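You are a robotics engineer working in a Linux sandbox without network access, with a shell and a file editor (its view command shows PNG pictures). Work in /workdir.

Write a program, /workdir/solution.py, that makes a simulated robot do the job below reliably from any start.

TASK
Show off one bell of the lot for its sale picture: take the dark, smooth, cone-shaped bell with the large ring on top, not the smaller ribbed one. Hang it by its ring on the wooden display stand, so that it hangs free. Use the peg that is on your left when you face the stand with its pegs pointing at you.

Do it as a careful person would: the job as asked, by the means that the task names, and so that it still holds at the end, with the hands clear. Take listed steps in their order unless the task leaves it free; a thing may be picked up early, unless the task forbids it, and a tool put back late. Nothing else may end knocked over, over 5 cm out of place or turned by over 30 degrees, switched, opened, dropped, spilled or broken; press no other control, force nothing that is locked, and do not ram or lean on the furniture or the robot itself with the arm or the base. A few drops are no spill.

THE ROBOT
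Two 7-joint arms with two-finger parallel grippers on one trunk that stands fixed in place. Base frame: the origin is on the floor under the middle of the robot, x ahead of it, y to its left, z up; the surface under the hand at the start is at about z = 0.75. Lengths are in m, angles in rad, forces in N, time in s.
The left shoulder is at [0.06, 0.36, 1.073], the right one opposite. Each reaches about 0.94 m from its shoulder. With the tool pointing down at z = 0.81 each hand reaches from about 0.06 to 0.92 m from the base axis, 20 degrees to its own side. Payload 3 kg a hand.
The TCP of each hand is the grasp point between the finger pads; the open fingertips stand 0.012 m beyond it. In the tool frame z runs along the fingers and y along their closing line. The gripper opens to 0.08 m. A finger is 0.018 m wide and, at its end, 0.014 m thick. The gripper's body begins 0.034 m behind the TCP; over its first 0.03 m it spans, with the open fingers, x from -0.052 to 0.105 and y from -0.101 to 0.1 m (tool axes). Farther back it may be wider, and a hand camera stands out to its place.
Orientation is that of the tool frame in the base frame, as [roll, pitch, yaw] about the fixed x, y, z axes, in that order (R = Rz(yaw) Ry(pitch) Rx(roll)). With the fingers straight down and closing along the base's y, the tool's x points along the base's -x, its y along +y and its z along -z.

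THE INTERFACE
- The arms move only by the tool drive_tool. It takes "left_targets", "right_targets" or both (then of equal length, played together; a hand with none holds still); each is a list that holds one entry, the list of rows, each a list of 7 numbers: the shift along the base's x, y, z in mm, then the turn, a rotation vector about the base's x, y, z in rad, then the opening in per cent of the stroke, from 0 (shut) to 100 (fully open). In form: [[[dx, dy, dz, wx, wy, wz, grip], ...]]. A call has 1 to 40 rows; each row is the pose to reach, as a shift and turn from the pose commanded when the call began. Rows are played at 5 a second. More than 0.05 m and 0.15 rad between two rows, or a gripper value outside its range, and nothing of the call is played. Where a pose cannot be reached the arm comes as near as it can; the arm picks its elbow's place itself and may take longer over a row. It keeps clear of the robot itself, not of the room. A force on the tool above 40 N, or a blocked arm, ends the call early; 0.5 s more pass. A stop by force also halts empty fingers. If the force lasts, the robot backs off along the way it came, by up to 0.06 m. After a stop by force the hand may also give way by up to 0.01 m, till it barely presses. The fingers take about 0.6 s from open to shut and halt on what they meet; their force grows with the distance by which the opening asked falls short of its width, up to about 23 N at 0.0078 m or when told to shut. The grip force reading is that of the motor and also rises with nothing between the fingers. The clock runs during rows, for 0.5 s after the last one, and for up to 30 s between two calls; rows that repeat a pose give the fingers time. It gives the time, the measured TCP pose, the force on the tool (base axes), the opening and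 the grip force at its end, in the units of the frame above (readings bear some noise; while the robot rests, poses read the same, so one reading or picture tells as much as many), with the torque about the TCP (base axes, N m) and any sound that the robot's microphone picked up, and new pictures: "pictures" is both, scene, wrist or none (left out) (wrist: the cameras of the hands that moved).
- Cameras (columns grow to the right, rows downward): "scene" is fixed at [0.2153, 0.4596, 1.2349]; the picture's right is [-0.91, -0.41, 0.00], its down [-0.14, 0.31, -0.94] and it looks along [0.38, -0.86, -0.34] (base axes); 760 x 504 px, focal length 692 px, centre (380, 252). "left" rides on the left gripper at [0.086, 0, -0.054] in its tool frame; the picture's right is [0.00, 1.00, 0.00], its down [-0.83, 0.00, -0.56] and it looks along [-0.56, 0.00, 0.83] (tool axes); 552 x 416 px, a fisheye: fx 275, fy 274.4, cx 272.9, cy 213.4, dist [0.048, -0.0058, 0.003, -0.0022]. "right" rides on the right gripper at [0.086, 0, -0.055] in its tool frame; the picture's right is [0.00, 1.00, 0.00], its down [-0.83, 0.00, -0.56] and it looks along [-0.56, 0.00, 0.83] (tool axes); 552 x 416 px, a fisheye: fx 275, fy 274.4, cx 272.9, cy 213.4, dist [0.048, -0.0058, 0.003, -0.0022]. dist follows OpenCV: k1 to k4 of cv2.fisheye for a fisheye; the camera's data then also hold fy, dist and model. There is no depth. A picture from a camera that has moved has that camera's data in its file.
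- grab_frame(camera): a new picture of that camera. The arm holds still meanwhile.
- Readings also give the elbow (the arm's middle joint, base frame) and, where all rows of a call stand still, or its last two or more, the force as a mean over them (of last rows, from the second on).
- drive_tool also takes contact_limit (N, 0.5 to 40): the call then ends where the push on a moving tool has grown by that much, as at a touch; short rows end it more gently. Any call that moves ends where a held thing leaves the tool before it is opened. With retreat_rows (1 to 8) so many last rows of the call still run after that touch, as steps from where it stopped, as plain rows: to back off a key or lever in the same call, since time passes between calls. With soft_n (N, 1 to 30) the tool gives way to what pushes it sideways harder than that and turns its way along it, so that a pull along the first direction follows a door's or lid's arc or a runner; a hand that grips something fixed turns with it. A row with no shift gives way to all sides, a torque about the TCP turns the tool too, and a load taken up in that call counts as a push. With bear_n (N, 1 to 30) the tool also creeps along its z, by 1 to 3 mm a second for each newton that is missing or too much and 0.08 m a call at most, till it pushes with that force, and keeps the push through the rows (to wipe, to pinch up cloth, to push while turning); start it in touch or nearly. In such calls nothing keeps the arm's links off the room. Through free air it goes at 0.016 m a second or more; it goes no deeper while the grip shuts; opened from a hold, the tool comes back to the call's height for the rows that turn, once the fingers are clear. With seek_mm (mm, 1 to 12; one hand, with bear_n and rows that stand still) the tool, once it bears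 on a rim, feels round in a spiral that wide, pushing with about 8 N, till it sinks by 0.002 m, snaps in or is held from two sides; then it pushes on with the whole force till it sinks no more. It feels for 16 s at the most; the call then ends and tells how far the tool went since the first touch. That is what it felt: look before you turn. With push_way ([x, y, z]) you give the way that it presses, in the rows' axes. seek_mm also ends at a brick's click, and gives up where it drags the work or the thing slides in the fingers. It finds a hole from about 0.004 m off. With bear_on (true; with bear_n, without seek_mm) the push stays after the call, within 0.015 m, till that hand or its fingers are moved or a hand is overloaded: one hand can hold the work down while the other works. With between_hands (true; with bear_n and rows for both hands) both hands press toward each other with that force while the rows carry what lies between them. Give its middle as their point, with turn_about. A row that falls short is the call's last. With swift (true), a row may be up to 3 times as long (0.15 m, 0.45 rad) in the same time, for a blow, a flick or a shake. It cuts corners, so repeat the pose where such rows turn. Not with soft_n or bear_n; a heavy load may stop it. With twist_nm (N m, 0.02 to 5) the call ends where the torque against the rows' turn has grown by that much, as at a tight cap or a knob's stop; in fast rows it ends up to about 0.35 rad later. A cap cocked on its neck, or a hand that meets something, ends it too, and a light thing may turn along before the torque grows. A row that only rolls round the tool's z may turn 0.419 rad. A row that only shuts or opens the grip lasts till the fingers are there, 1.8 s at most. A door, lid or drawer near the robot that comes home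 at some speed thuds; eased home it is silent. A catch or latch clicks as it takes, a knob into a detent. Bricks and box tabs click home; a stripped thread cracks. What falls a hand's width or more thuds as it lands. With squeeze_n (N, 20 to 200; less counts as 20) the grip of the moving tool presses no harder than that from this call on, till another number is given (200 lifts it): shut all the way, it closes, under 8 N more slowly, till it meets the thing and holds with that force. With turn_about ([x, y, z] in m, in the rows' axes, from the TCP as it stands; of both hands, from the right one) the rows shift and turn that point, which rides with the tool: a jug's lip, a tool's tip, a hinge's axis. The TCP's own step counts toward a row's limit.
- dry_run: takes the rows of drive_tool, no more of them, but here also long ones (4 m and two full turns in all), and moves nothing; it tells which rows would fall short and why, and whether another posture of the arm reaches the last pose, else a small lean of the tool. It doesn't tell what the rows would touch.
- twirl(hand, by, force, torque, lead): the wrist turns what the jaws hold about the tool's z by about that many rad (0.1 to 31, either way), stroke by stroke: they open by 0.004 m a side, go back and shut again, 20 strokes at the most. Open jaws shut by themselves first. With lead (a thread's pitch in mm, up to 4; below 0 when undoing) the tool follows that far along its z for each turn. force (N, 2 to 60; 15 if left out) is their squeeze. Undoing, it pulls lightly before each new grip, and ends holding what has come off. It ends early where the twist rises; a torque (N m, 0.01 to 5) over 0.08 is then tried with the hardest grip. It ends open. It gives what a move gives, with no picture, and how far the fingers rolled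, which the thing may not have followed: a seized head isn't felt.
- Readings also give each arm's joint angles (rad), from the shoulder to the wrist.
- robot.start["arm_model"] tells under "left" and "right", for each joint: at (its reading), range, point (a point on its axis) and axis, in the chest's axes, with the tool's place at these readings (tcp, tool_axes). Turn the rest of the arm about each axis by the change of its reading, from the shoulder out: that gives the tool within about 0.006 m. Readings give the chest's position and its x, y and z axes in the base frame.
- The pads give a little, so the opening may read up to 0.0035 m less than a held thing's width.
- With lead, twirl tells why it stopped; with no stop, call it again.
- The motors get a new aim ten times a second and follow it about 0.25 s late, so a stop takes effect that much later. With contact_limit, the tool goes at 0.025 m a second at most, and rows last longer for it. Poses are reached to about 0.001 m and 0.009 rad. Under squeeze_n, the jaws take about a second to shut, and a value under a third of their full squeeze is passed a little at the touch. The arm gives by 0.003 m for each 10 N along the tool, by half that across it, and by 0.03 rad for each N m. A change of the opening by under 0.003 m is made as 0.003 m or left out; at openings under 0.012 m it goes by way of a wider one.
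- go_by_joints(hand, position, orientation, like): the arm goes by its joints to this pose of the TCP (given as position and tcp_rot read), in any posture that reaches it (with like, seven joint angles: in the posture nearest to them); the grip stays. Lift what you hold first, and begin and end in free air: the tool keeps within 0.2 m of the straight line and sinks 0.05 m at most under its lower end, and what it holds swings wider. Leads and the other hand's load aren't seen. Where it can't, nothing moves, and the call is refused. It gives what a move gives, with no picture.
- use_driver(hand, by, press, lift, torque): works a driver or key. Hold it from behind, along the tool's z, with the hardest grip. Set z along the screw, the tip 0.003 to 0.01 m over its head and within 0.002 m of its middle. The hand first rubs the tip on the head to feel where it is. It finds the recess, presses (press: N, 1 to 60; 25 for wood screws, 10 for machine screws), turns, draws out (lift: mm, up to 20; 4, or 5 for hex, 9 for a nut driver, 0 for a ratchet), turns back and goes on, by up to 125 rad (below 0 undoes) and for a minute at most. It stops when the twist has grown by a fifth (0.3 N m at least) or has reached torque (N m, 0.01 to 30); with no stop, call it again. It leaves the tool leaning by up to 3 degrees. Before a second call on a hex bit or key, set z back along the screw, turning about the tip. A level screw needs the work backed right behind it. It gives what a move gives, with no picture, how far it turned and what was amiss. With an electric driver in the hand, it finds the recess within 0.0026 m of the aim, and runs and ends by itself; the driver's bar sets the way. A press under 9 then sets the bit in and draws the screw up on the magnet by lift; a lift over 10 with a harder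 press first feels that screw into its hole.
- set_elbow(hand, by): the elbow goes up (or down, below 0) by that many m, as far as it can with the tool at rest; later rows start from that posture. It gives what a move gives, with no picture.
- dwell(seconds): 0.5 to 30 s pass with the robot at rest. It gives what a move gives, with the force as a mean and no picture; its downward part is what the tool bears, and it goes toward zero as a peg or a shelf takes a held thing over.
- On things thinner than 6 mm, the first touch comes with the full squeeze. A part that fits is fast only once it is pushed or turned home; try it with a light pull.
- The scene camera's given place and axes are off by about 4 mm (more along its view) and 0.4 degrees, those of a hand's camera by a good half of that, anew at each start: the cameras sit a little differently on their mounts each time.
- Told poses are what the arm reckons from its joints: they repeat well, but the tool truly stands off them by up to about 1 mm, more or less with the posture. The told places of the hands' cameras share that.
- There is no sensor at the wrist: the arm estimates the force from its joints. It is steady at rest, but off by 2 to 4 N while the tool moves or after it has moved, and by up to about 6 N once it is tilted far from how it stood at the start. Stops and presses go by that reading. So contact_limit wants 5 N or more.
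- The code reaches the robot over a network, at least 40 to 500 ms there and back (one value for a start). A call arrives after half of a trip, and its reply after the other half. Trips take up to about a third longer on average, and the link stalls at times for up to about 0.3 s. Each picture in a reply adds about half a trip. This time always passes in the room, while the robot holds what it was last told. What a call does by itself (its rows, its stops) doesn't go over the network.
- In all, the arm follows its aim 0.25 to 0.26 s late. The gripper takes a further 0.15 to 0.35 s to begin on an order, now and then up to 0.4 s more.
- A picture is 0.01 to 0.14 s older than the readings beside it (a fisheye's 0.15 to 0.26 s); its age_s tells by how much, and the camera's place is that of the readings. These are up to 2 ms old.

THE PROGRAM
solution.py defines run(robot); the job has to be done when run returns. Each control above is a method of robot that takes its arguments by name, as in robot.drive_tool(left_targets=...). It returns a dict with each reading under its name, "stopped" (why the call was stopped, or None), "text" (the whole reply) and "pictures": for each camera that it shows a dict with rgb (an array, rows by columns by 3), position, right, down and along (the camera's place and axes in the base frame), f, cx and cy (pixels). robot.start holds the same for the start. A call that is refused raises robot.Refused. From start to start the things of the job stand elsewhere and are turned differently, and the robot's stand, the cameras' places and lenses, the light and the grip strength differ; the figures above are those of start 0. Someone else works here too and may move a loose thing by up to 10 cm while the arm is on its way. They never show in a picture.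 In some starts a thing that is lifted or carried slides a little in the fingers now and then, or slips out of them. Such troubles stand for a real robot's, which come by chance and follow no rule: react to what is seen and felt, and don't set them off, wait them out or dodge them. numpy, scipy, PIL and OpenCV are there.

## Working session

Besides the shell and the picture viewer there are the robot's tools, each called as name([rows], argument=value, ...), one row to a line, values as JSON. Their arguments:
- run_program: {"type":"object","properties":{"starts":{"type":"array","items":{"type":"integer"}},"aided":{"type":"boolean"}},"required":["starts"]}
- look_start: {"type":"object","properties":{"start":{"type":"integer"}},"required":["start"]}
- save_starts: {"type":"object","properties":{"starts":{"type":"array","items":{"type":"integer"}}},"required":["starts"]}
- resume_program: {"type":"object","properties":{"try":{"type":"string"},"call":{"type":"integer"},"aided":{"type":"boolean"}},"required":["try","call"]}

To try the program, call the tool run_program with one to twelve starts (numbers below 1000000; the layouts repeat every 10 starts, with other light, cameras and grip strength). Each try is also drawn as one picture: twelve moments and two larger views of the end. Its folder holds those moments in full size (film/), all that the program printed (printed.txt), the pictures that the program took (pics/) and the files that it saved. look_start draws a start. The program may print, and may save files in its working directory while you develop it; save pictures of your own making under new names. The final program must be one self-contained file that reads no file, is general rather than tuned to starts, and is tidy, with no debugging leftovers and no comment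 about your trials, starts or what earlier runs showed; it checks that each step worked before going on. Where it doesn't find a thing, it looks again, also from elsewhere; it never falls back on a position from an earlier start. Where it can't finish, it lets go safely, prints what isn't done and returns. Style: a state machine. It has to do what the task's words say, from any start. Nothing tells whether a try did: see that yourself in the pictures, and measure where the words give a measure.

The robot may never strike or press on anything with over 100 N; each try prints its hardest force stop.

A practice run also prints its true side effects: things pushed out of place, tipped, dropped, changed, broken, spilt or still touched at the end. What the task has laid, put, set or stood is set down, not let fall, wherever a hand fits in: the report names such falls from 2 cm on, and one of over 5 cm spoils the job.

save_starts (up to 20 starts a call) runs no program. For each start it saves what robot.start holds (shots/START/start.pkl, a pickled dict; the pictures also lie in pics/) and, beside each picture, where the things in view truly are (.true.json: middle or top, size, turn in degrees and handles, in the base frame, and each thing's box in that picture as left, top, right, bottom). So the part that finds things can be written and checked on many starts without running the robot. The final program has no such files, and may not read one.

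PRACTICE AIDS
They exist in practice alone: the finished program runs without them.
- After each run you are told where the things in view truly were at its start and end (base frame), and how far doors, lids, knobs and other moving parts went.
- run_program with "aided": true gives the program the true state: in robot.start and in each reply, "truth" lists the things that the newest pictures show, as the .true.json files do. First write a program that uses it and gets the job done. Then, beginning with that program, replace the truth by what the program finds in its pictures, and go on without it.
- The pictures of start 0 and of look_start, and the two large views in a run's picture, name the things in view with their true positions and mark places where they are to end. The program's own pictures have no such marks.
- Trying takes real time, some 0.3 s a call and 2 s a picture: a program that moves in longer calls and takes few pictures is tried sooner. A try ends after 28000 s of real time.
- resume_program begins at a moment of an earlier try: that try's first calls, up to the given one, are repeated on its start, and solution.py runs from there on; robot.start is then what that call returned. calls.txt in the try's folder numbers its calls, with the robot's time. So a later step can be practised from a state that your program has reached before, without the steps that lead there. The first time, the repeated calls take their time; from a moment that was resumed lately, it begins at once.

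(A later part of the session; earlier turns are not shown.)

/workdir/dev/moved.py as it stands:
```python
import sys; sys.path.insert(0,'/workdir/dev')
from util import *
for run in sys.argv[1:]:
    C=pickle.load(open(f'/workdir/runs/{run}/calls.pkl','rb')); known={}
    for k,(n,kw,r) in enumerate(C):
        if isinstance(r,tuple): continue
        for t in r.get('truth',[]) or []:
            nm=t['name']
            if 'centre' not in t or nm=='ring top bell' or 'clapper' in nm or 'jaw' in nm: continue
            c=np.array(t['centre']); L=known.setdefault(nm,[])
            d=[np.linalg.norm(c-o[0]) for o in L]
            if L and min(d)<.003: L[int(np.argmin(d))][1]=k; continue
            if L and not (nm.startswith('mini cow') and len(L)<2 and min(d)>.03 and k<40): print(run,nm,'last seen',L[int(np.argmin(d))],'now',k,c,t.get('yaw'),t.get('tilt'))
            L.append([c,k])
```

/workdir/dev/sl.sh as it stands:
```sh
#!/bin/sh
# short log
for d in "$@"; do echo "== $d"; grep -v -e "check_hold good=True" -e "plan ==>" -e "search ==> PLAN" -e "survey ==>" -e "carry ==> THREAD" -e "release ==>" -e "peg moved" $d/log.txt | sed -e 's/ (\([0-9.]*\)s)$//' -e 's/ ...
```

run_program(starts=[22,30,32,34,35,37,38,39,41,43], aided=true)

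```text
start 22: the program ran to its end; ended at 150 s after 70 calls; force stops 0; side effects: none; picture: runs/025_start22/film.png
truly, at the start (base frame, m): ring top bell middle [0.743, 0.054, 0.774], turned 94.0 degrees; left peg of the display stand top [0.434, -0.011, 0.939], turned 47.0 degrees; tiny string bell middle [0.613, 0.105, 0.761], turned to 0.1 degrees (shut 0.0, open 360.0); display stand middle [0.467, 0.027, 0.849], turned 47.0 degrees; brass turtle middle [0.583, 0.311, 0.757], turned -50.0 degrees; small string bell middle [0.74, 0.165, 0.764], turned to -3.0 degrees (shut 0.0, open 360.0); small chain bell clapper middle [0.663, -0.134, 0.753], turned to 0.0 degrees (shut -26.0, open 26.0); small chain bell middle [0.676, -0.131, 0.756], turned to -0.2 degrees (shut 0.0, open 360.0); ball can lid middle [0.729, 0.535, 0.957], turned -55.0 degrees; postal scale middle [0.58, -0.48, 0.759], turned -90.0 degrees; tiny chain bell middle [0.625, -0.033, 0.756], turned to 0.0 degrees (shut 0.0, open 360.0); makeup brush middle [0.74, -0.37, 0.766], turned -10.0 degrees; medium chain bell clapper middle [0.736, -0.155, 0.754], turned to 0.0 degrees (shut -25.0, open 25.0); medium chain bell middle [0.75, -0.153, 0.757], turned to -1.3 degrees (shut 0.0, open 360.0); totem pole bell middle [0.817, 0.049, 0.802], turned -69.0 degrees; tennis ball middle [0.73, 0.533, 0.918], turned -90.0 degrees
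truly, at the end (base frame, m): ring top bell middle [0.433, -0.009, 0.922], turned 52.0 degrees; left peg of the display stand top [0.434, -0.011, 0.939], turned 47.0 degrees; postal scale tare button middle [0.494, -0.535, 0.769], slid to -0.0 (shut 0.0, open 0.002); ball can lid middle [0.729, 0.535, 0.957], turned -55.0 degrees; large poly bag middle [0.562, 0.444, 0.752]; postal scale middle [0.58, -0.48, 0.759], turned -90.0 degrees; tennis ball middle [0.73, 0.533, 0.918], turned -90.0 degrees; pen middle [0.515, -0.625, 0.755], turned -30.0 degrees; brass turtle middle [0.583, 0.311, 0.757], turned -50.0 degrees; brass fish middle [0.569, 0.613, 0.757], turned -70.0 degrees
truly, parts that move: tiny string bell turns from 0 (shut) to 360 (open) degrees: 0.1 at the start, 0.1 to 0.1 on the way, 0.1 at the end; small string bell turns from 0 (shut) to 360 (open) degrees: -3 at the start, -3 to -3 on the way, -3 at the end; small chain bell clapper turns from -26 (shut) to 26 (open) degrees: 0 at the start, 0 to 0 on the way, 0 at the end; small chain bell turns from 0 (shut) to 360 (open) degrees: -0.2 at the start, -0.2 to -0.2 on the way, -0.2 at the end; tiny chain bell turns from 0 (shut) to 360 (open) degrees: 0 at the start, 0 to 0 on the way, 0 at the end; medium chain bell clapper turns from -25 (shut) to 25 (open) degrees: 0 at the start, 0 to 0 on the way, 0 at the end; medium chain bell turns from 0 (shut) to 360 (open) degrees: -1.3 at the start, -1.3 to -1.3 on the way, -1.3 at the end; mini cow bell clip jaw turns from 0 (shut) to 32 (open) degrees: -0 at the start, -0 to -0 on the way, -0 at the end
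The bell hangs by its ring on the left peg.

start 30: the program ran to its end; ended at 162 s after 74 calls; force stops 0; side effects: none; picture: runs/025_start30/film.png
truly, at the start (base frame, m): ring top bell middle [0.756, -0.051, 0.774], turned 89.0 degrees; left peg of the display stand top [0.464, -0.335, 0.939], turned 34.0 degrees; tiny string bell middle [0.663, 0.054, 0.761], turned to 0.1 degrees (shut 0.0, open 360.0); tiny chain bell middle [0.675, -0.083, 0.756], turned to 0.0 degrees (shut 0.0, open 360.0); mini cow bell clip jaw middle [0.804, -0.099, 0.793], turned to -0.0 degrees (shut 0.0, open 32.0); mini cow bell clip middle [0.809, -0.098, 0.787], turned to -0.6 degrees (shut -55.0, open 55.0); small string bell middle [0.79, 0.115, 0.764], turned to -3.0 degrees (shut 0.0, open 360.0); ribbed bell middle [0.805, -0.053, 0.766], turned -42.0 degrees; totem pole bell middle [0.867, -0.001, 0.802], turned -69.0 degrees; mini cow bell clip jaw middle [0.822, -0.136, 0.793], turned to -0.0 degrees (shut 0.0, open 32.0); mini cow bell middle [0.807, -0.099, 0.762], turned -81.0 degrees; mini cow bell clip middle [0.827, -0.135, 0.787], turned to -0.6 degrees (shut -55.0, open 55.0); small chain bell middle [0.726, -0.181, 0.756], turned to -0.2 degrees (shut 0.0, open 360.0); small chain bell clapper middle [0.713, -0.184, 0.753], turned to 0.0 degrees (shut -26.0, open 26.0); mini cow bell middle [0.825, -0.135, 0.762], turned -83.0 degrees; brass turtle middle [0.633, 0.261, 0.757], turned -50.0 degrees
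truly, at the end (base frame, m): ring top bell middle [0.463, -0.334, 0.922], turned 34.0 degrees; left peg of the display stand top [0.464, -0.335, 0.939], turned 34.0 degrees; display stand middle [0.505, -0.306, 0.849], turned 34.0 degrees; postal scale tare button middle [0.544, -0.585, 0.769], slid to -0.0 (shut 0.0, open 0.002); large poly bag middle [0.613, 0.394, 0.752]; ball can lid middle [0.779, 0.485, 0.957], turned -55.0 degrees
truly, parts that move: tiny string bell turns from 0 (shut) to 360 (open) degrees: 0.1 at the start, 0.1 to 0.1 on the way, 0.1 at the end; tiny chain bell turns from 0 (shut) to 360 (open) degrees: 0 at the start, 0 to 0 on the way, 0 at the end; mini cow bell clip jaw turns from 0 (shut) to 32 (open) degrees: -0 at the start, -0 to -0 on the way, -0 at the end; mini cow bell clip turns from -55 (shut) to 55 (open) degrees: -0.6 at the start, -0.6 to -0.6 on the way, -0.6 at the end; small string bell turns from 0 (shut) to 360 (open) degrees: -3 at the start, -3 to -3 on the way, -3 at the end; mini cow bell clip jaw turns from 0 (shut) to 32 (open) degrees: -0 at the start, -0 to -0 on the way, -0 at the end; mini cow bell clip turns from -55 (shut) to 55 (open) degrees: -0.6 at the start, -0.6 to -0.6 on the way, -0.6 at the end; small chain bell turns from 0 (shut) to 360 (open) degrees: -0.2 at the start, -0.2 to -0.2 on the way, -0.2 at the end
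The bell hangs by its ring on the left peg.

start 32: the program ran to its end; ended at 117 s after 51 calls; force stops 0; side effects: none; picture: runs/025_start32/film.png
truly, at the start (base frame, m): ring top bell middle [0.743, 0.054, 0.774], turned 94.0 degrees; left peg of the display stand top [0.434, -0.011, 0.939], turned 47.0 degrees; brass turtle middle [0.583, 0.311, 0.757], turned -50.0 degrees; small chain bell clapper middle [0.663, -0.134, 0.753], turned to 0.0 degrees (shut -26.0, open 26.0); small chain bell middle [0.676, -0.131, 0.756], turned to -0.2 degrees (shut 0.0, open 360.0); ball can lid middle [0.729, 0.535, 0.957], turned -55.0 degrees; display stand middle [0.467, 0.027, 0.849], turned 47.0 degrees; tiny chain bell middle [0.625, -0.033, 0.756], turned to 0.0 degrees (shut 0.0, open 360.0); tiny string bell middle [0.613, 0.104, 0.761], turned to 0.1 degrees (shut 0.0, open 360.0); medium chain bell clapper middle [0.736, -0.155, 0.754], turned to 0.0 degrees (shut -25.0, open 25.0); mini cow bell clip jaw middle [0.772, -0.086, 0.793], turned to -0.0 degrees (shut 0.0, open 32.0); mini cow bell clip jaw middle [0.754, -0.049, 0.793], turned to -0.0 degrees (shut 0.0, open 32.0); tennis ball middle [0.73, 0.533, 0.918], turned -90.0 degrees; medium chain bell middle [0.75, -0.153, 0.757], turned to -1.3 degrees (shut 0.0, open 360.0); mini cow bell clip middle [0.777, -0.085, 0.787], turned to -0.6 degrees (shut -55.0, open 55.0); mini cow bell clip middle [0.759, -0.048, 0.787], turned to -0.6 degrees (shut -55.0, open 55.0)
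truly, at the end (base frame, m): ring top bell middle [0.433, -0.009, 0.921], turned -135.0 degrees; left peg of the display stand top [0.435, -0.011, 0.939], turned 47.0 degrees; postal scale tare button middle [0.494, -0.535, 0.769], slid to -0.0 (shut 0.0, open 0.002); ball can lid middle [0.729, 0.535, 0.957], turned -55.0 degrees; large poly bag middle [0.563, 0.444, 0.752]; postal scale middle [0.58, -0.48, 0.759], turned -90.0 degrees; tennis ball middle [0.73, 0.533, 0.918], turned -90.0 degrees; pen middle [0.515, -0.625, 0.755], turned -30.0 degrees; brass turtle middle [0.583, 0.311, 0.757], turned -50.0 degrees; brass fish middle [0.569, 0.612, 0.757], turned -70.0 degrees
truly, parts that move: small chain bell clapper turns from -26 (shut) to 26 (open) degrees: 0 at the start, 0 to 0 on the way, 0 at the end; small chain bell turns from 0 (shut) to 360 (open) degrees: -0.2 at the start, -0.2 to -0.2 on the way, -0.2 at the end; tiny chain bell turns from 0 (shut) to 360 (open) degrees: 0 at the start, 0 to 0 on the way, 0 at the end; tiny string bell turns from 0 (shut) to 360 (open) degrees: 0.1 at the start, 0.1 to 0.1 on the way, 0.1 at the end; medium chain bell clapper turns from -25 (shut) to 25 (open) degrees: 0 at the start, 0 to 0 on the way, 0 at the end; mini cow bell clip jaw turns from 0 (shut) to 32 (open) degrees: -0 at the start, -0 to -0 on the way, -0 at the end; mini cow bell clip jaw turns from 0 (shut) to 32 (open) degrees: -0 at the start, -0 to -0 on the way, -0 at the end; medium chain bell turns from 0 (shut) to 360 (open) degrees: -1.3 at the start, -1.3 to -1.3 on the way, -1.3 at the end
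The bell hangs by its ring on the left peg.

start 34: the program ran to its end; ended at 123 s after 56 calls; force stops 0; side effects: none; picture: runs/025_start34/film.png
truly, at the start (base frame, m): ring top bell middle [0.895, 0.129, 0.774], turned -90.0 degrees; left peg of the display stand top [0.45, 0.034, 0.939], turned 41.0 degrees; brass turtle middle [0.583, 0.311, 0.757], turned -50.0 degrees; small chain bell clapper middle [0.663, -0.134, 0.753], turned to 0.0 degrees (shut -26.0, open 26.0); ball can lid middle [0.729, 0.535, 0.957], turned -55.0 degrees; small chain bell middle [0.676, -0.131, 0.756], turned to -0.2 degrees (shut 0.0, open 360.0); tiny chain bell middle [0.625, -0.033, 0.756], turned to 0.0 degrees (shut 0.0, open 360.0); tennis ball middle [0.73, 0.533, 0.918], turned -90.0 degrees; display stand middle [0.487, 0.068, 0.849], turned 41.0 degrees; tiny string bell middle [0.613, 0.104, 0.761], turned to 0.1 degrees (shut 0.0, open 360.0); small string bell middle [0.74, 0.165, 0.764], turned to -3.0 degrees (shut 0.0, open 360.0); mini cow bell clip jaw middle [0.754, -0.049, 0.793], turned to -0.0 degrees (shut 0.0, open 32.0); mini cow bell clip jaw middle [0.772, -0.086, 0.793], turned to -0.0 degrees (shut 0.0, open 32.0); medium chain bell clapper middle [0.736, -0.155, 0.754], turned to 0.0 degrees (shut -25.0, open 25.0); mini cow bell clip middle [0.759, -0.048, 0.787], turned to -0.6 degrees (shut -55.0, open 55.0); iron frog figurine middle [0.698, 0.44, 0.767], turned -120.0 degrees
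truly, at the end (base frame, m): ring top bell middle [0.449, 0.036, 0.922], turned -139.0 degrees; left peg of the display stand top [0.45, 0.034, 0.939], turned 41.0 degrees; postal scale tare button middle [0.494, -0.535, 0.769], slid to -0.0 (shut 0.0, open 0.002); ball can lid middle [0.729, 0.535, 0.957], turned -55.0 degrees; large poly bag middle [0.563, 0.444, 0.752]; postal scale middle [0.58, -0.48, 0.759], turned -90.0 degrees; tennis ball middle [0.73, 0.533, 0.918], turned -90.0 degrees; pen middle [0.515, -0.625, 0.755], turned -30.0 degrees; brass turtle middle [0.583, 0.311, 0.757], turned -50.0 degrees
truly, parts that move: small chain bell clapper turns from -26 (shut) to 26 (open) degrees: 0 at the start, 0 to 0 on the way, 0 at the end; small chain bell turns from 0 (shut) to 360 (open) degrees: -0.2 at the start, -0.2 to -0.2 on the way, -0.2 at the end; tiny chain bell turns from 0 (shut) to 360 (open) degrees: 0 at the start, 0 to 0 on the way, 0 at the end; tiny string bell turns from 0 (shut) to 360 (open) degrees: 0.1 at the start, 0.1 to 0.1 on the way, 0.1 at the end; small string bell turns from 0 (shut) to 360 (open) degrees: -3 at the start, -3 to -3 on the way, -3 at the end; mini cow bell clip jaw turns from 0 (shut) to 32 (open) degrees: -0 at the start, -0 to -0 on the way, -0 at the end; mini cow bell clip jaw turns from 0 (shut) to 32 (open) degrees: -0 at the start, -0 to -0 on the way, -0 at the end; medium chain bell clapper turns from -25 (shut) to 25 (open) degrees: 0 at the start, 0 to 0 on the way, 0 at the end
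The bell hangs by its ring on the left peg.

start 35: the program ran to its end; ended at 130 s after 54 calls; force stops 0; side effects: none; picture: runs/025_start35/film.png
truly, at the start (base frame, m): ring top bell middle [0.867, -0.264, 0.774], turned -130.0 degrees; left peg of the display stand top [0.461, 0.012, 0.939], turned -7.0 degrees; postal scale middle [0.58, -0.53, 0.759], turned -90.0 degrees; postal scale tare button middle [0.494, -0.585, 0.769], slid to -0.0 (shut 0.0, open 0.002); small string bell middle [0.74, 0.115, 0.764], turned to -3.0 degrees (shut 0.0, open 360.0); tiny string bell middle [0.613, 0.055, 0.761], turned to 0.1 degrees (shut 0.0, open 360.0); totem pole bell middle [0.817, -0.001, 0.802], turned -69.0 degrees; display stand middle [0.511, 0.007, 0.849], turned -7.0 degrees; small chain bell middle [0.676, -0.181, 0.756], turned to -0.2 degrees (shut 0.0, open 360.0); makeup brush middle [0.74, -0.42, 0.766], turned -10.0 degrees; mini cow bell clip jaw middle [0.754, -0.099, 0.793], turned to -0.0 degrees (shut 0.0, open 32.0); mini cow bell clip middle [0.759, -0.098, 0.787], turned to -0.6 degrees (shut -55.0, open 55.0); ribbed bell middle [0.755, -0.053, 0.766], turned -42.0 degrees; pen middle [0.515, -0.675, 0.755], turned -30.0 degrees; brass turtle middle [0.583, 0.261, 0.757], turned -50.0 degrees; medium string bell middle [0.856, 0.158, 0.765], turned to -0.1 degrees (shut 0.0, open 360.0)
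truly, at the end (base frame, m): ring top bell middle [0.461, 0.013, 0.922], turned 173.0 degrees; left peg of the display stand top [0.461, 0.012, 0.939], turned -7.0 degrees; postal scale tare button middle [0.494, -0.585, 0.769], slid to -0.0 (shut 0.0, open 0.002); ball can lid middle [0.729, 0.485, 0.957], turned -55.0 degrees; large poly bag middle [0.562, 0.394, 0.752]; tennis ball middle [0.73, 0.483, 0.918], turned -90.0 degrees; postal scale middle [0.58, -0.53, 0.759], turned -90.0 degrees; brass fish middle [0.569, 0.563, 0.757], turned -70.0 degrees; poly bag with a brass fish middle [0.571, 0.564, 0.755]
truly, parts that move: postal scale tare button slides from 0 (shut) to 2 (open) mm: -0 at the start, -0 to -0 on the way, -0 at the end; small string bell turns from 0 (shut) to 360 (open) degrees: -3 at the start, -3 to -3 on the way, -3 at the end; tiny string bell turns from 0 (shut) to 360 (open) degrees: 0.1 at the start, 0.1 to 0.1 on the way, 0.1 at the end; small chain bell turns from 0 (shut) to 360 (open) degrees: -0.2 at the start, -0.2 to -0.2 on the way, -0.2 at the end; mini cow bell clip jaw turns from 0 (shut) to 32 (open) degrees: -0 at the start, -0 to -0 on the way, -0 at the end; mini cow bell clip turns from -55 (shut) to 55 (open) degrees: -0.6 at the start, -0.6 to -0.6 on the way, -0.6 at the end; medium string bell turns from 0 (shut) to 360 (open) degrees: -0.1 at the start, -0.1 to -0.1 on the way, -0.1 at the end; medium chain bell clapper turns from -25 (shut) to 25 (open) degrees: 0 at the start, 0 to 0 on the way, 0 at the end
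The bell hangs by its ring on the left peg.

start 37: the program ran to its end; ended at 111 s after 48 calls; force stops 0; side effects: none; picture: runs/025_start37/film.png
truly, at the start (base frame, m): ring top bell middle [0.843, 0.061, 0.774], turned 98.0 degrees; left peg of the display stand top [0.623, -0.074, 0.939], turned 104.0 degrees; tiny string bell middle [0.763, 0.354, 0.761], turned to 0.1 degrees (shut 0.0, open 360.0); tiny chain bell middle [0.775, 0.217, 0.756], turned to 0.0 degrees (shut 0.0, open 360.0); postal scale tare button middle [0.644, -0.285, 0.769], slid to -0.0 (shut 0.0, open 0.002); display stand middle [0.609, -0.026, 0.849], turned 104.0 degrees; postal scale middle [0.73, -0.23, 0.759], turned -90.0 degrees; mini cow bell clip jaw middle [0.904, 0.201, 0.793], turned to -0.0 degrees (shut 0.0, open 32.0); small chain bell clapper middle [0.813, 0.116, 0.753], turned to 0.0 degrees (shut -26.0, open 26.0); small chain bell middle [0.826, 0.119, 0.756], turned to -0.2 degrees (shut 0.0, open 360.0); mini cow bell clip middle [0.909, 0.202, 0.787], turned to -0.6 degrees (shut -55.0, open 55.0); ribbed bell middle [0.905, 0.247, 0.766], turned -42.0 degrees; brass turtle middle [0.733, 0.561, 0.757], turned -50.0 degrees; small string bell middle [0.891, 0.415, 0.764], turned to -3.0 degrees (shut 0.0, open 360.0); pen middle [0.665, -0.375, 0.755], turned -30.0 degrees; mini cow bell middle [0.907, 0.201, 0.762], turned -81.0 degrees
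truly, at the end (base frame, m): ring top bell middle [0.623, -0.074, 0.922], turned 106.0 degrees; left peg of the display stand top [0.623, -0.074, 0.939], turned 104.0 degrees
truly, parts that move: tiny string bell turns from 0 (shut) to 360 (open) degrees: 0.1 at the start, 0.1 to 0.1 on the way, 0.1 at the end; tiny chain bell turns from 0 (shut) to 360 (open) degrees: 0 at the start, 0 to 0 on the way, 0 at the end; postal scale tare button slides from 0 (shut) to 2 (open) mm: -0 at the start, -0 to -0 on the way, -0 at the end; mini cow bell clip jaw turns from 0 (shut) to 32 (open) degrees: -0 at the start, -0 to -0 on the way, -0 at the end; small chain bell clapper turns from -26 (shut) to 26 (open) degrees: 0 at the start, 0 to 0 on the way, 0 at the end; small chain bell turns from 0 (shut) to 360 (open) degrees: -0.2 at the start, -0.2 to -0.2 on the way, -0.2 at the end; mini cow bell clip turns from -55 (shut) to 55 (open) degrees: -0.6 at the start, -0.6 to -0.6 on the way, -0.6 at the end; small string bell turns from 0 (shut) to 360 (open) degrees: -3 at the start, -3 to -3 on the way, -3 at the end
The bell hangs by its ring on the left peg.

start 38: the program ran to its end; ended at 161 s after 76 calls; force stops 0; side effects: none; picture: runs/025_start38/film.png
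truly, at the start (base frame, m): ring top bell middle [0.701, 0.081, 0.774], turned -123.0 degrees; left peg of the display stand top [0.545, -0.069, 0.939], turned -107.0 degrees; display stand middle [0.532, -0.117, 0.849], turned -107.0 degrees; postal scale middle [0.58, -0.43, 0.759], turned -90.0 degrees; ball can lid middle [0.729, 0.585, 0.957], turned -55.0 degrees; small chain bell clapper middle [0.663, -0.084, 0.753], turned to 0.0 degrees (shut -26.0, open 26.0); small chain bell middle [0.676, -0.081, 0.756], turned to -0.2 degrees (shut 0.0, open 360.0); brass turtle middle [0.583, 0.361, 0.757], turned -50.0 degrees; tennis ball middle [0.73, 0.583, 0.918], turned -90.0 degrees; makeup brush middle [0.74, -0.32, 0.766], turned -10.0 degrees; medium chain bell clapper middle [0.736, -0.105, 0.754], turned to 0.0 degrees (shut -25.0, open 25.0); postal scale tare button middle [0.494, -0.485, 0.769], slid to -0.0 (shut 0.0, open 0.002); medium chain bell middle [0.75, -0.103, 0.757], turned to -1.3 degrees (shut 0.0, open 360.0); tiny string bell middle [0.613, 0.154, 0.761], turned to 0.1 degrees (shut 0.0, open 360.0); small string bell middle [0.74, 0.215, 0.764], turned to -3.0 degrees (shut 0.0, open 360.0); tiny string bell clapper middle [0.6, 0.161, 0.755], turned to 0.1 degrees (shut -26.0, open 26.0)
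truly, at the end (base frame, m): ring top bell middle [0.546, -0.069, 0.922], turned -102.0 degrees; left peg of the display stand top [0.545, -0.069, 0.939], turned -107.0 degrees; postal scale tare button middle [0.494, -0.485, 0.769], slid to -0.0 (shut 0.0, open 0.002); pen middle [0.515, -0.575, 0.755], turned -30.0 degrees; large poly bag middle [0.563, 0.494, 0.752]; postal scale middle [0.58, -0.43, 0.759], turned -90.0 degrees; brass turtle middle [0.583, 0.361, 0.757], turned -50.0 degrees; tennis ball middle [0.73, 0.583, 0.918], turned -90.0 degrees
truly, parts that move: small chain bell clapper turns from -26 (shut) to 26 (open) degrees: 0 at the start, 0 to 0 on the way, 0 at the end; small chain bell turns from 0 (shut) to 360 (open) degrees: -0.2 at the start, -0.2 to -0.2 on the way, -0.2 at the end; medium chain bell clapper turns from -25 (shut) to 25 (open) degrees: 0 at the start, 0 to 0 on the way, 0 at the end; postal scale tare button slides from 0 (shut) to 2 (open) mm: -0 at the start, -0 to -0 on the way, -0 at the end; medium chain bell turns from 0 (shut) to 360 (open) degrees: -1.3 at the start, -1.3 to -1.3 on the way, -1.3 at the end; tiny string bell turns from 0 (shut) to 360 (open) degrees: 0.1 at the start, 0.1 to 0.1 on the way, 0.1 at the end; small string bell turns from 0 (shut) to 360 (open) degrees: -3 at the start, -3 to -3 on the way, -3 at the end; tiny string bell clapper turns from -26 (shut) to 26 (open) degrees: 0.1 at the start, 0.1 to 0.1 on the way, 0.1 at the end
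The bell hangs by its ring on the left peg.

start 39: the program ran to its end; ended at 94 s after 47 calls; force stops 0; side effects: none; picture: runs/025_start39/film.png
truly, at the start (base frame, m): ring top bell middle [0.784, 0.141, 0.774], turned 107.0 degrees; left peg of the display stand top [0.587, 0.045, 0.939], turned -115.0 degrees; brass turtle middle [0.583, 0.311, 0.757], turned -50.0 degrees; display stand middle [0.567, -0.001, 0.849], turned -115.0 degrees; large poly bag middle [0.563, 0.444, 0.752]; tiny chain bell middle [0.625, -0.033, 0.756], turned to 0.0 degrees (shut 0.0, open 360.0); tiny string bell middle [0.613, 0.104, 0.761], turned to 0.1 degrees (shut 0.0, open 360.0); small chain bell middle [0.676, -0.131, 0.756], turned to -0.2 degrees (shut 0.0, open 360.0); mini cow bell clip jaw middle [0.754, -0.049, 0.793], turned to -0.0 degrees (shut 0.0, open 32.0); ball can lid middle [0.729, 0.535, 0.957], turned -55.0 degrees; mini cow bell clip jaw middle [0.772, -0.086, 0.793], turned to -0.0 degrees (shut 0.0, open 32.0); mini cow bell clip middle [0.759, -0.048, 0.787], turned to -0.6 degrees (shut -55.0, open 55.0); tennis ball middle [0.73, 0.533, 0.918], turned -90.0 degrees; mini cow bell clip middle [0.777, -0.085, 0.787], turned to -0.6 degrees (shut -55.0, open 55.0); iron frog figurine middle [0.698, 0.44, 0.767], turned -120.0 degrees; medium chain bell middle [0.75, -0.153, 0.757], turned to -1.3 degrees (shut 0.0, open 360.0)
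truly, at the end (base frame, m): ring top bell middle [0.587, 0.044, 0.922], turned 63.0 degrees; left peg of the display stand top [0.586, 0.045, 0.939], turned -115.0 degrees; postal scale tare button middle [0.494, -0.535, 0.769], slid to -0.0 (shut 0.0, open 0.002); ball can lid middle [0.729, 0.535, 0.957], turned -55.0 degrees; large poly bag middle [0.563, 0.444, 0.752]; postal scale middle [0.58, -0.48, 0.759], turned -90.0 degrees; pen middle [0.515, -0.625, 0.755], turned -30.0 degrees; tennis ball middle [0.73, 0.533, 0.918], turned -90.0 degrees; brass turtle middle [0.583, 0.311, 0.757], turned -50.0 degrees
truly, parts that move: tiny chain bell turns from 0 (shut) to 360 (open) degrees: 0 at the start, 0 to 0 on the way, 0 at the end; tiny string bell turns from 0 (shut) to 360 (open) degrees: 0.1 at the start, 0.1 to 0.1 on the way, 0.1 at the end; small chain bell turns from 0 (shut) to 360 (open) degrees: -0.2 at the start, -0.2 to -0.2 on the way, -0.2 at the end; mini cow bell clip jaw turns from 0 (shut) to 32 (open) degrees: -0 at the start, -0 to -0 on the way, -0 at the end; mini cow bell clip jaw turns from 0 (shut) to 32 (open) degrees: -0 at the start, -0 to -0 on the way, -0 at the end; mini cow bell clip turns from -55 (shut) to 55 (open) degrees: -0.6 at the start, -0.6 to -0.6 on the way, -0.6 at the end; mini cow bell clip turns from -55 (shut) to 55 (open) degrees: -0.6 at the start, -0.6 to -0.6 on the way, -0.6 at the end; medium chain bell turns from 0 (shut) to 360 (open) degrees: -1.3 at the start, -1.3 to -1.3 on the way, -1.3 at the end
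The bell hangs by its ring on the left peg.

start 41: the program ran to its end; ended at 715 s after 309 calls; force stops 0; side effects: none; picture: runs/025_start41/film.png
truly, at the start (base frame, m): ring top bell middle [0.902, 0.158, 0.774], turned 83.0 degrees; left peg of the display stand top [0.578, -0.152, 0.939], turned 114.0 degrees; display stand middle [0.556, -0.107, 0.849], turned 114.0 degrees; postal scale middle [0.58, -0.43, 0.759], turned -90.0 degrees; postal scale tare button middle [0.494, -0.485, 0.769], slid to -0.0 (shut 0.0, open 0.002); brass fish middle [0.569, 0.663, 0.757], turned -70.0 degrees; poly bag with a brass fish middle [0.571, 0.664, 0.755]; makeup brush middle [0.74, -0.32, 0.766], turned -10.0 degrees; ball can lid middle [0.729, 0.585, 0.957], turned -55.0 degrees; small chain bell clapper middle [0.663, -0.084, 0.753], turned to 0.0 degrees (shut -26.0, open 26.0); large poly bag middle [0.562, 0.494, 0.752]; small chain bell middle [0.676, -0.081, 0.756], turned to -0.2 degrees (shut 0.0, open 360.0); tennis ball middle [0.73, 0.583, 0.918], turned -90.0 degrees; medium chain bell clapper middle [0.736, -0.105, 0.754], turned to 0.0 degrees (shut -25.0, open 25.0); bead chain middle [0.792, -0.177, 0.758], turned -90.0 degrees; medium chain bell middle [0.75, -0.103, 0.757], turned to -1.3 degrees (shut 0.0, open 360.0)
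truly, at the end (base frame, m): ring top bell middle [0.989, 0.112, 0.76], turned -96.0 degrees; left peg of the display stand top [0.578, -0.152, 0.939], turned 114.0 degrees; postal scale tare button middle [0.494, -0.485, 0.769], slid to -0.0 (shut 0.0, open 0.002); pen middle [0.515, -0.575, 0.755], turned -30.0 degrees; large poly bag middle [0.562, 0.494, 0.752]; postal scale middle [0.58, -0.43, 0.759], turned -90.0 degrees; ball can lid middle [0.729, 0.585, 0.957], turned -55.0 degrees; brass turtle middle [0.583, 0.361, 0.757], turned -50.0 degrees; tennis ball middle [0.73, 0.583, 0.918], turned -90.0 degrees
truly, parts that move: postal scale tare button slides from 0 (shut) to 2 (open) mm: -0 at the start, -0 to -0 on the way, -0 at the end; small chain bell clapper turns from -26 (shut) to 26 (open) degrees: 0 at the start, 0 to 0 on the way, 0 at the end; small chain bell turns from 0 (shut) to 360 (open) degrees: -0.2 at the start, -0.2 to -0.2 on the way, -0.2 at the end; medium chain bell clapper turns from -25 (shut) to 25 (open) degrees: 0 at the start, 0 to 0 on the way, 0 at the end; medium chain bell turns from 0 (shut) to 360 (open) degrees: -1.3 at the start, -1.3 to -1.3 on the way, -1.3 at the end; large chain bell turns from 0 (shut) to 360 (open) degrees: 0.3 at the start, 0.3 to 0.3 on the way, 0.3 at the end; mini cow bell clip jaw turns from 0 (shut) to 32 (open) degrees: -0 at the start, -0 to -0 on the way, -0 at the end; tiny string bell turns from 0 (shut) to 360 (open) degrees: 0.1 at the start, 0.1 to 0.1 on the way, 0.1 at the end
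Not done: the bell does not hang on the left peg, because there is no clear way for the arm.

start 43: the program ran to its end; ended at 111 s after 54 calls; force stops 0; side effects: none; picture: runs/025_start43/film.png
truly, at the start (base frame, m): ring top bell middle [0.843, 0.142, 0.774], turned 69.0 degrees; left peg of the display stand top [0.504, 0.054, 0.939], turned -24.0 degrees; ball can lid middle [0.729, 0.535, 0.957], turned -55.0 degrees; tennis ball middle [0.73, 0.533, 0.918], turned -90.0 degrees; brass turtle middle [0.583, 0.311, 0.757], turned -50.0 degrees; large poly bag middle [0.563, 0.444, 0.752]; tennis ball can middle [0.729, 0.535, 0.854], turned -55.0 degrees; iron frog figurine middle [0.698, 0.44, 0.767], turned -120.0 degrees; small chain bell middle [0.676, -0.131, 0.756], turned to -0.2 degrees (shut 0.0, open 360.0); medium chain bell middle [0.75, -0.153, 0.757], turned to -1.3 degrees (shut 0.0, open 360.0); mini cow bell clip jaw middle [0.772, -0.086, 0.793], turned to -0.0 degrees (shut 0.0, open 32.0); tiny chain bell middle [0.625, -0.033, 0.756], turned to 0.0 degrees (shut 0.0, open 360.0); iron horse figurine middle [0.807, 0.449, 0.792], turned -78.0 degrees; mini cow bell clip jaw middle [0.754, -0.049, 0.793], turned to -0.0 degrees (shut 0.0, open 32.0); mini cow bell clip middle [0.777, -0.085, 0.787], turned to -0.6 degrees (shut -55.0, open 55.0); tennis ball middle [0.73, 0.533, 0.786], turned -90.0 degrees
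truly, at the end (base frame, m): ring top bell middle [0.505, 0.056, 0.921], turned -22.0 degrees; left peg of the display stand top [0.504, 0.054, 0.939], turned -24.0 degrees; postal scale tare button middle [0.494, -0.535, 0.769], slid to -0.0 (shut 0.0, open 0.002); ball can lid middle [0.729, 0.535, 0.957], turned -55.0 degrees; large poly bag middle [0.563, 0.444, 0.752]; postal scale middle [0.58, -0.48, 0.759], turned -90.0 degrees; pen middle [0.515, -0.625, 0.755], turned -30.0 degrees; tennis ball middle [0.73, 0.533, 0.918], turned -90.0 degrees; brass turtle middle [0.583, 0.311, 0.757], turned -50.0 degrees
truly, parts that move: small chain bell turns from 0 (shut) to 360 (open) degrees: -0.2 at the start, -0.2 to -0.2 on the way, -0.2 at the end; medium chain bell turns from 0 (shut) to 360 (open) degrees: -1.3 at the start, -1.3 to -1.3 on the way, -1.3 at the end; mini cow bell clip jaw turns from 0 (shut) to 32 (open) degrees: -0 at the start, -0 to -0 on the way, -0 at the end; tiny chain bell turns from 0 (shut) to 360 (open) degrees: 0 at the start, 0 to 0 on the way, 0 at the end; mini cow bell clip jaw turns from 0 (shut) to 32 (open) degrees: -0 at the start, -0 to -0 on the way, -0 at the end; mini cow bell clip turns from -55 (shut) to 55 (open) degrees: -0.6 at the start, -0.6 to -0.6 on the way, -0.6 at the end; mini cow bell clip turns from -55 (shut) to 55 (open) degrees: -0.6 at the start, -0.6 to -0.6 on the way, -0.6 at the end; large chain bell turns from 0 (shut) to 360 (open) degrees: 0.3 at the start, 0.3 to 0.3 on the way, 0.3 at the end
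The bell hangs by its ring on the left peg.
```

```bash
cd /workdir; dev/sl.sh runs/025_start41 | grep -v 'spot .*None' | cut -c1-170 | head -120
```

```text
== runs/025_start41
[19] calibrate left stand [ 557.2 -107.5  749.9] tilt 0 mount [-0.2 -1.4 -3.8  2.   8.3 -9.3]
[26] inspect spot [0.902 0.158] -> [903.9 157.7 747.5] tilt 1
[26] grasp left RING_EDGES HANG cost 2.05 pick 1.82 pitch -24 roll -0 yaw 173 in [0.   0.   0.07]
[32] grasp left RING_EDGES HANG cost 1.76 pick 1.50 pitch -24 roll -0 yaw 173 in [0.   0.   0.07]
[39] setback the bell was not where it had been seen
[39] take ==> SEARCH t=72 left w=0.0364 TRUE [0.923, 0.111, 0.774] y84 t0
[53] inspect spot [0.924 0.111] -> [924.2 110.5 747.7] tilt 1
[53] grasp left RING_FACES STAND cost 7.02 pick 7.02 pitch -37 roll -9 yaw 164 in [0.   0.01 0.07]
[58] grasp left RING_FACES STAND cost 7.02 pick 7.02 pitch -37 roll -9 yaw 164 in [0.   0.01 0.07]
[66] grasp left RING_FACES STAND cost 7.02 pick 7.02 pitch -37 roll -9 yaw 164 in [0.   0.01 0.07]
[77] take ==> SET_DOWN t=162 left w=0.0134 TRUE [0.923, 0.111, 0.774] y84 t0
[77] route held: 36 rows, bell low mm 31 88 112 113 88 99 103 88 88 88 88 88 88 88 88 88 96 28
  [78] STOP stopped in row 7 (left hand): the held thing left the tool
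  dropped near [0.878 0.173 0.914] w 0.0124
[78] set_down raised Dropped: the bell slipped out of the fingers
[80] recover ==> SEARCH t=174 left w=0.0224 TRUE [0.989, 0.112, 0.76] y-96 t100
[95] calibrate right stand [ 556.6 -107.2  750. ] tilt 0 mount [ 1.4  2.   2.1  4.4 -0.3 -1. ]
[101] propped_bell_at 0.30 [819.9 -67.1 770.6] tilt 47
[109] propped_bell_at 0.47 [871.6 278.2 771.8] tilt 125
[150] propped_bell_at 0.43 [961.2 273.5 756.8] tilt 46
[158] propped_bell_at 0.45 [762.3 208.3 768.4] tilt 118
[179] inspect raised Blocked: the arm fell short of its aim
[179] search raised Blocked: the arm fell short of its aim
[179] setback the arm fell short of its aim
[181] recover ==> SEARCH t=413 right w=0.0801 TRUE [0.989, 0.112, 0.76] y-96 t100
[194] propped_bell_at 0.47 [946.8 275.7 759.7] tilt 72
[234] propped_bell_at 0.44 [874.9 269.8 766.3] tilt 114
[250] propped_bell_at 0.30 [924.9 233.6 759.2] tilt 64
[279] propped_bell_at 0.36 [606.5 160.5 754.5] tilt 15
[279] setback the bell with the large ring was not found
[279] search ==> SEARCH t=638 left w=0.0364 TRUE [0.989, 0.112, 0.76] y-96 t100
[300] propped_bell_at 0.43 [872.9 278.1 767.2] tilt 115
[301] route None
[302] route None
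[302] inspect raised Blocked: there is no clear way for the arm
[302] search raised Blocked: there is no clear way for the arm
[302] setback there is no clear way for the arm
[304] recover ==> SEARCH t=704 right w=0.0801 TRUE [0.989, 0.112, 0.76] y-96 t100
[304] route None
[305] route None
[305] search raised Blocked: there is no clear way for the arm
[305] setback there is no clear way for the arm
[307] recover ==> SEARCH t=710 right w=0.0801 TRUE [0.989, 0.112, 0.76] y-96 t100
[307] route None
[308] route None
[308] search raised Blocked: there is no clear way for the arm
[308] setback there is no clear way for the arm
[308] route None
[309] route None
[309] finish NOT DONE there is no clear way for the arm
```

```bash
cd /workdir; wc -l parts/*; ls runs | grep ^025; python dev/moved.py $(ls runs | grep ^025_ | grep -v png) | grep -v 'tennis ball' | head -30
```

```text
   98 parts/10_head.py
  145 parts/20_shapes.py
  172 parts/30_view.py
  168 parts/40_find.py
   94 parts/50_map.py
  248 parts/60_arm.py
  457 parts/70_plan.py
  471 parts/80_job.py
 1853 total
025_start22
025_start30
025_start32
025_start34
025_start35
025_start37
025_start38
025_start39
025_start41
025_start43
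```

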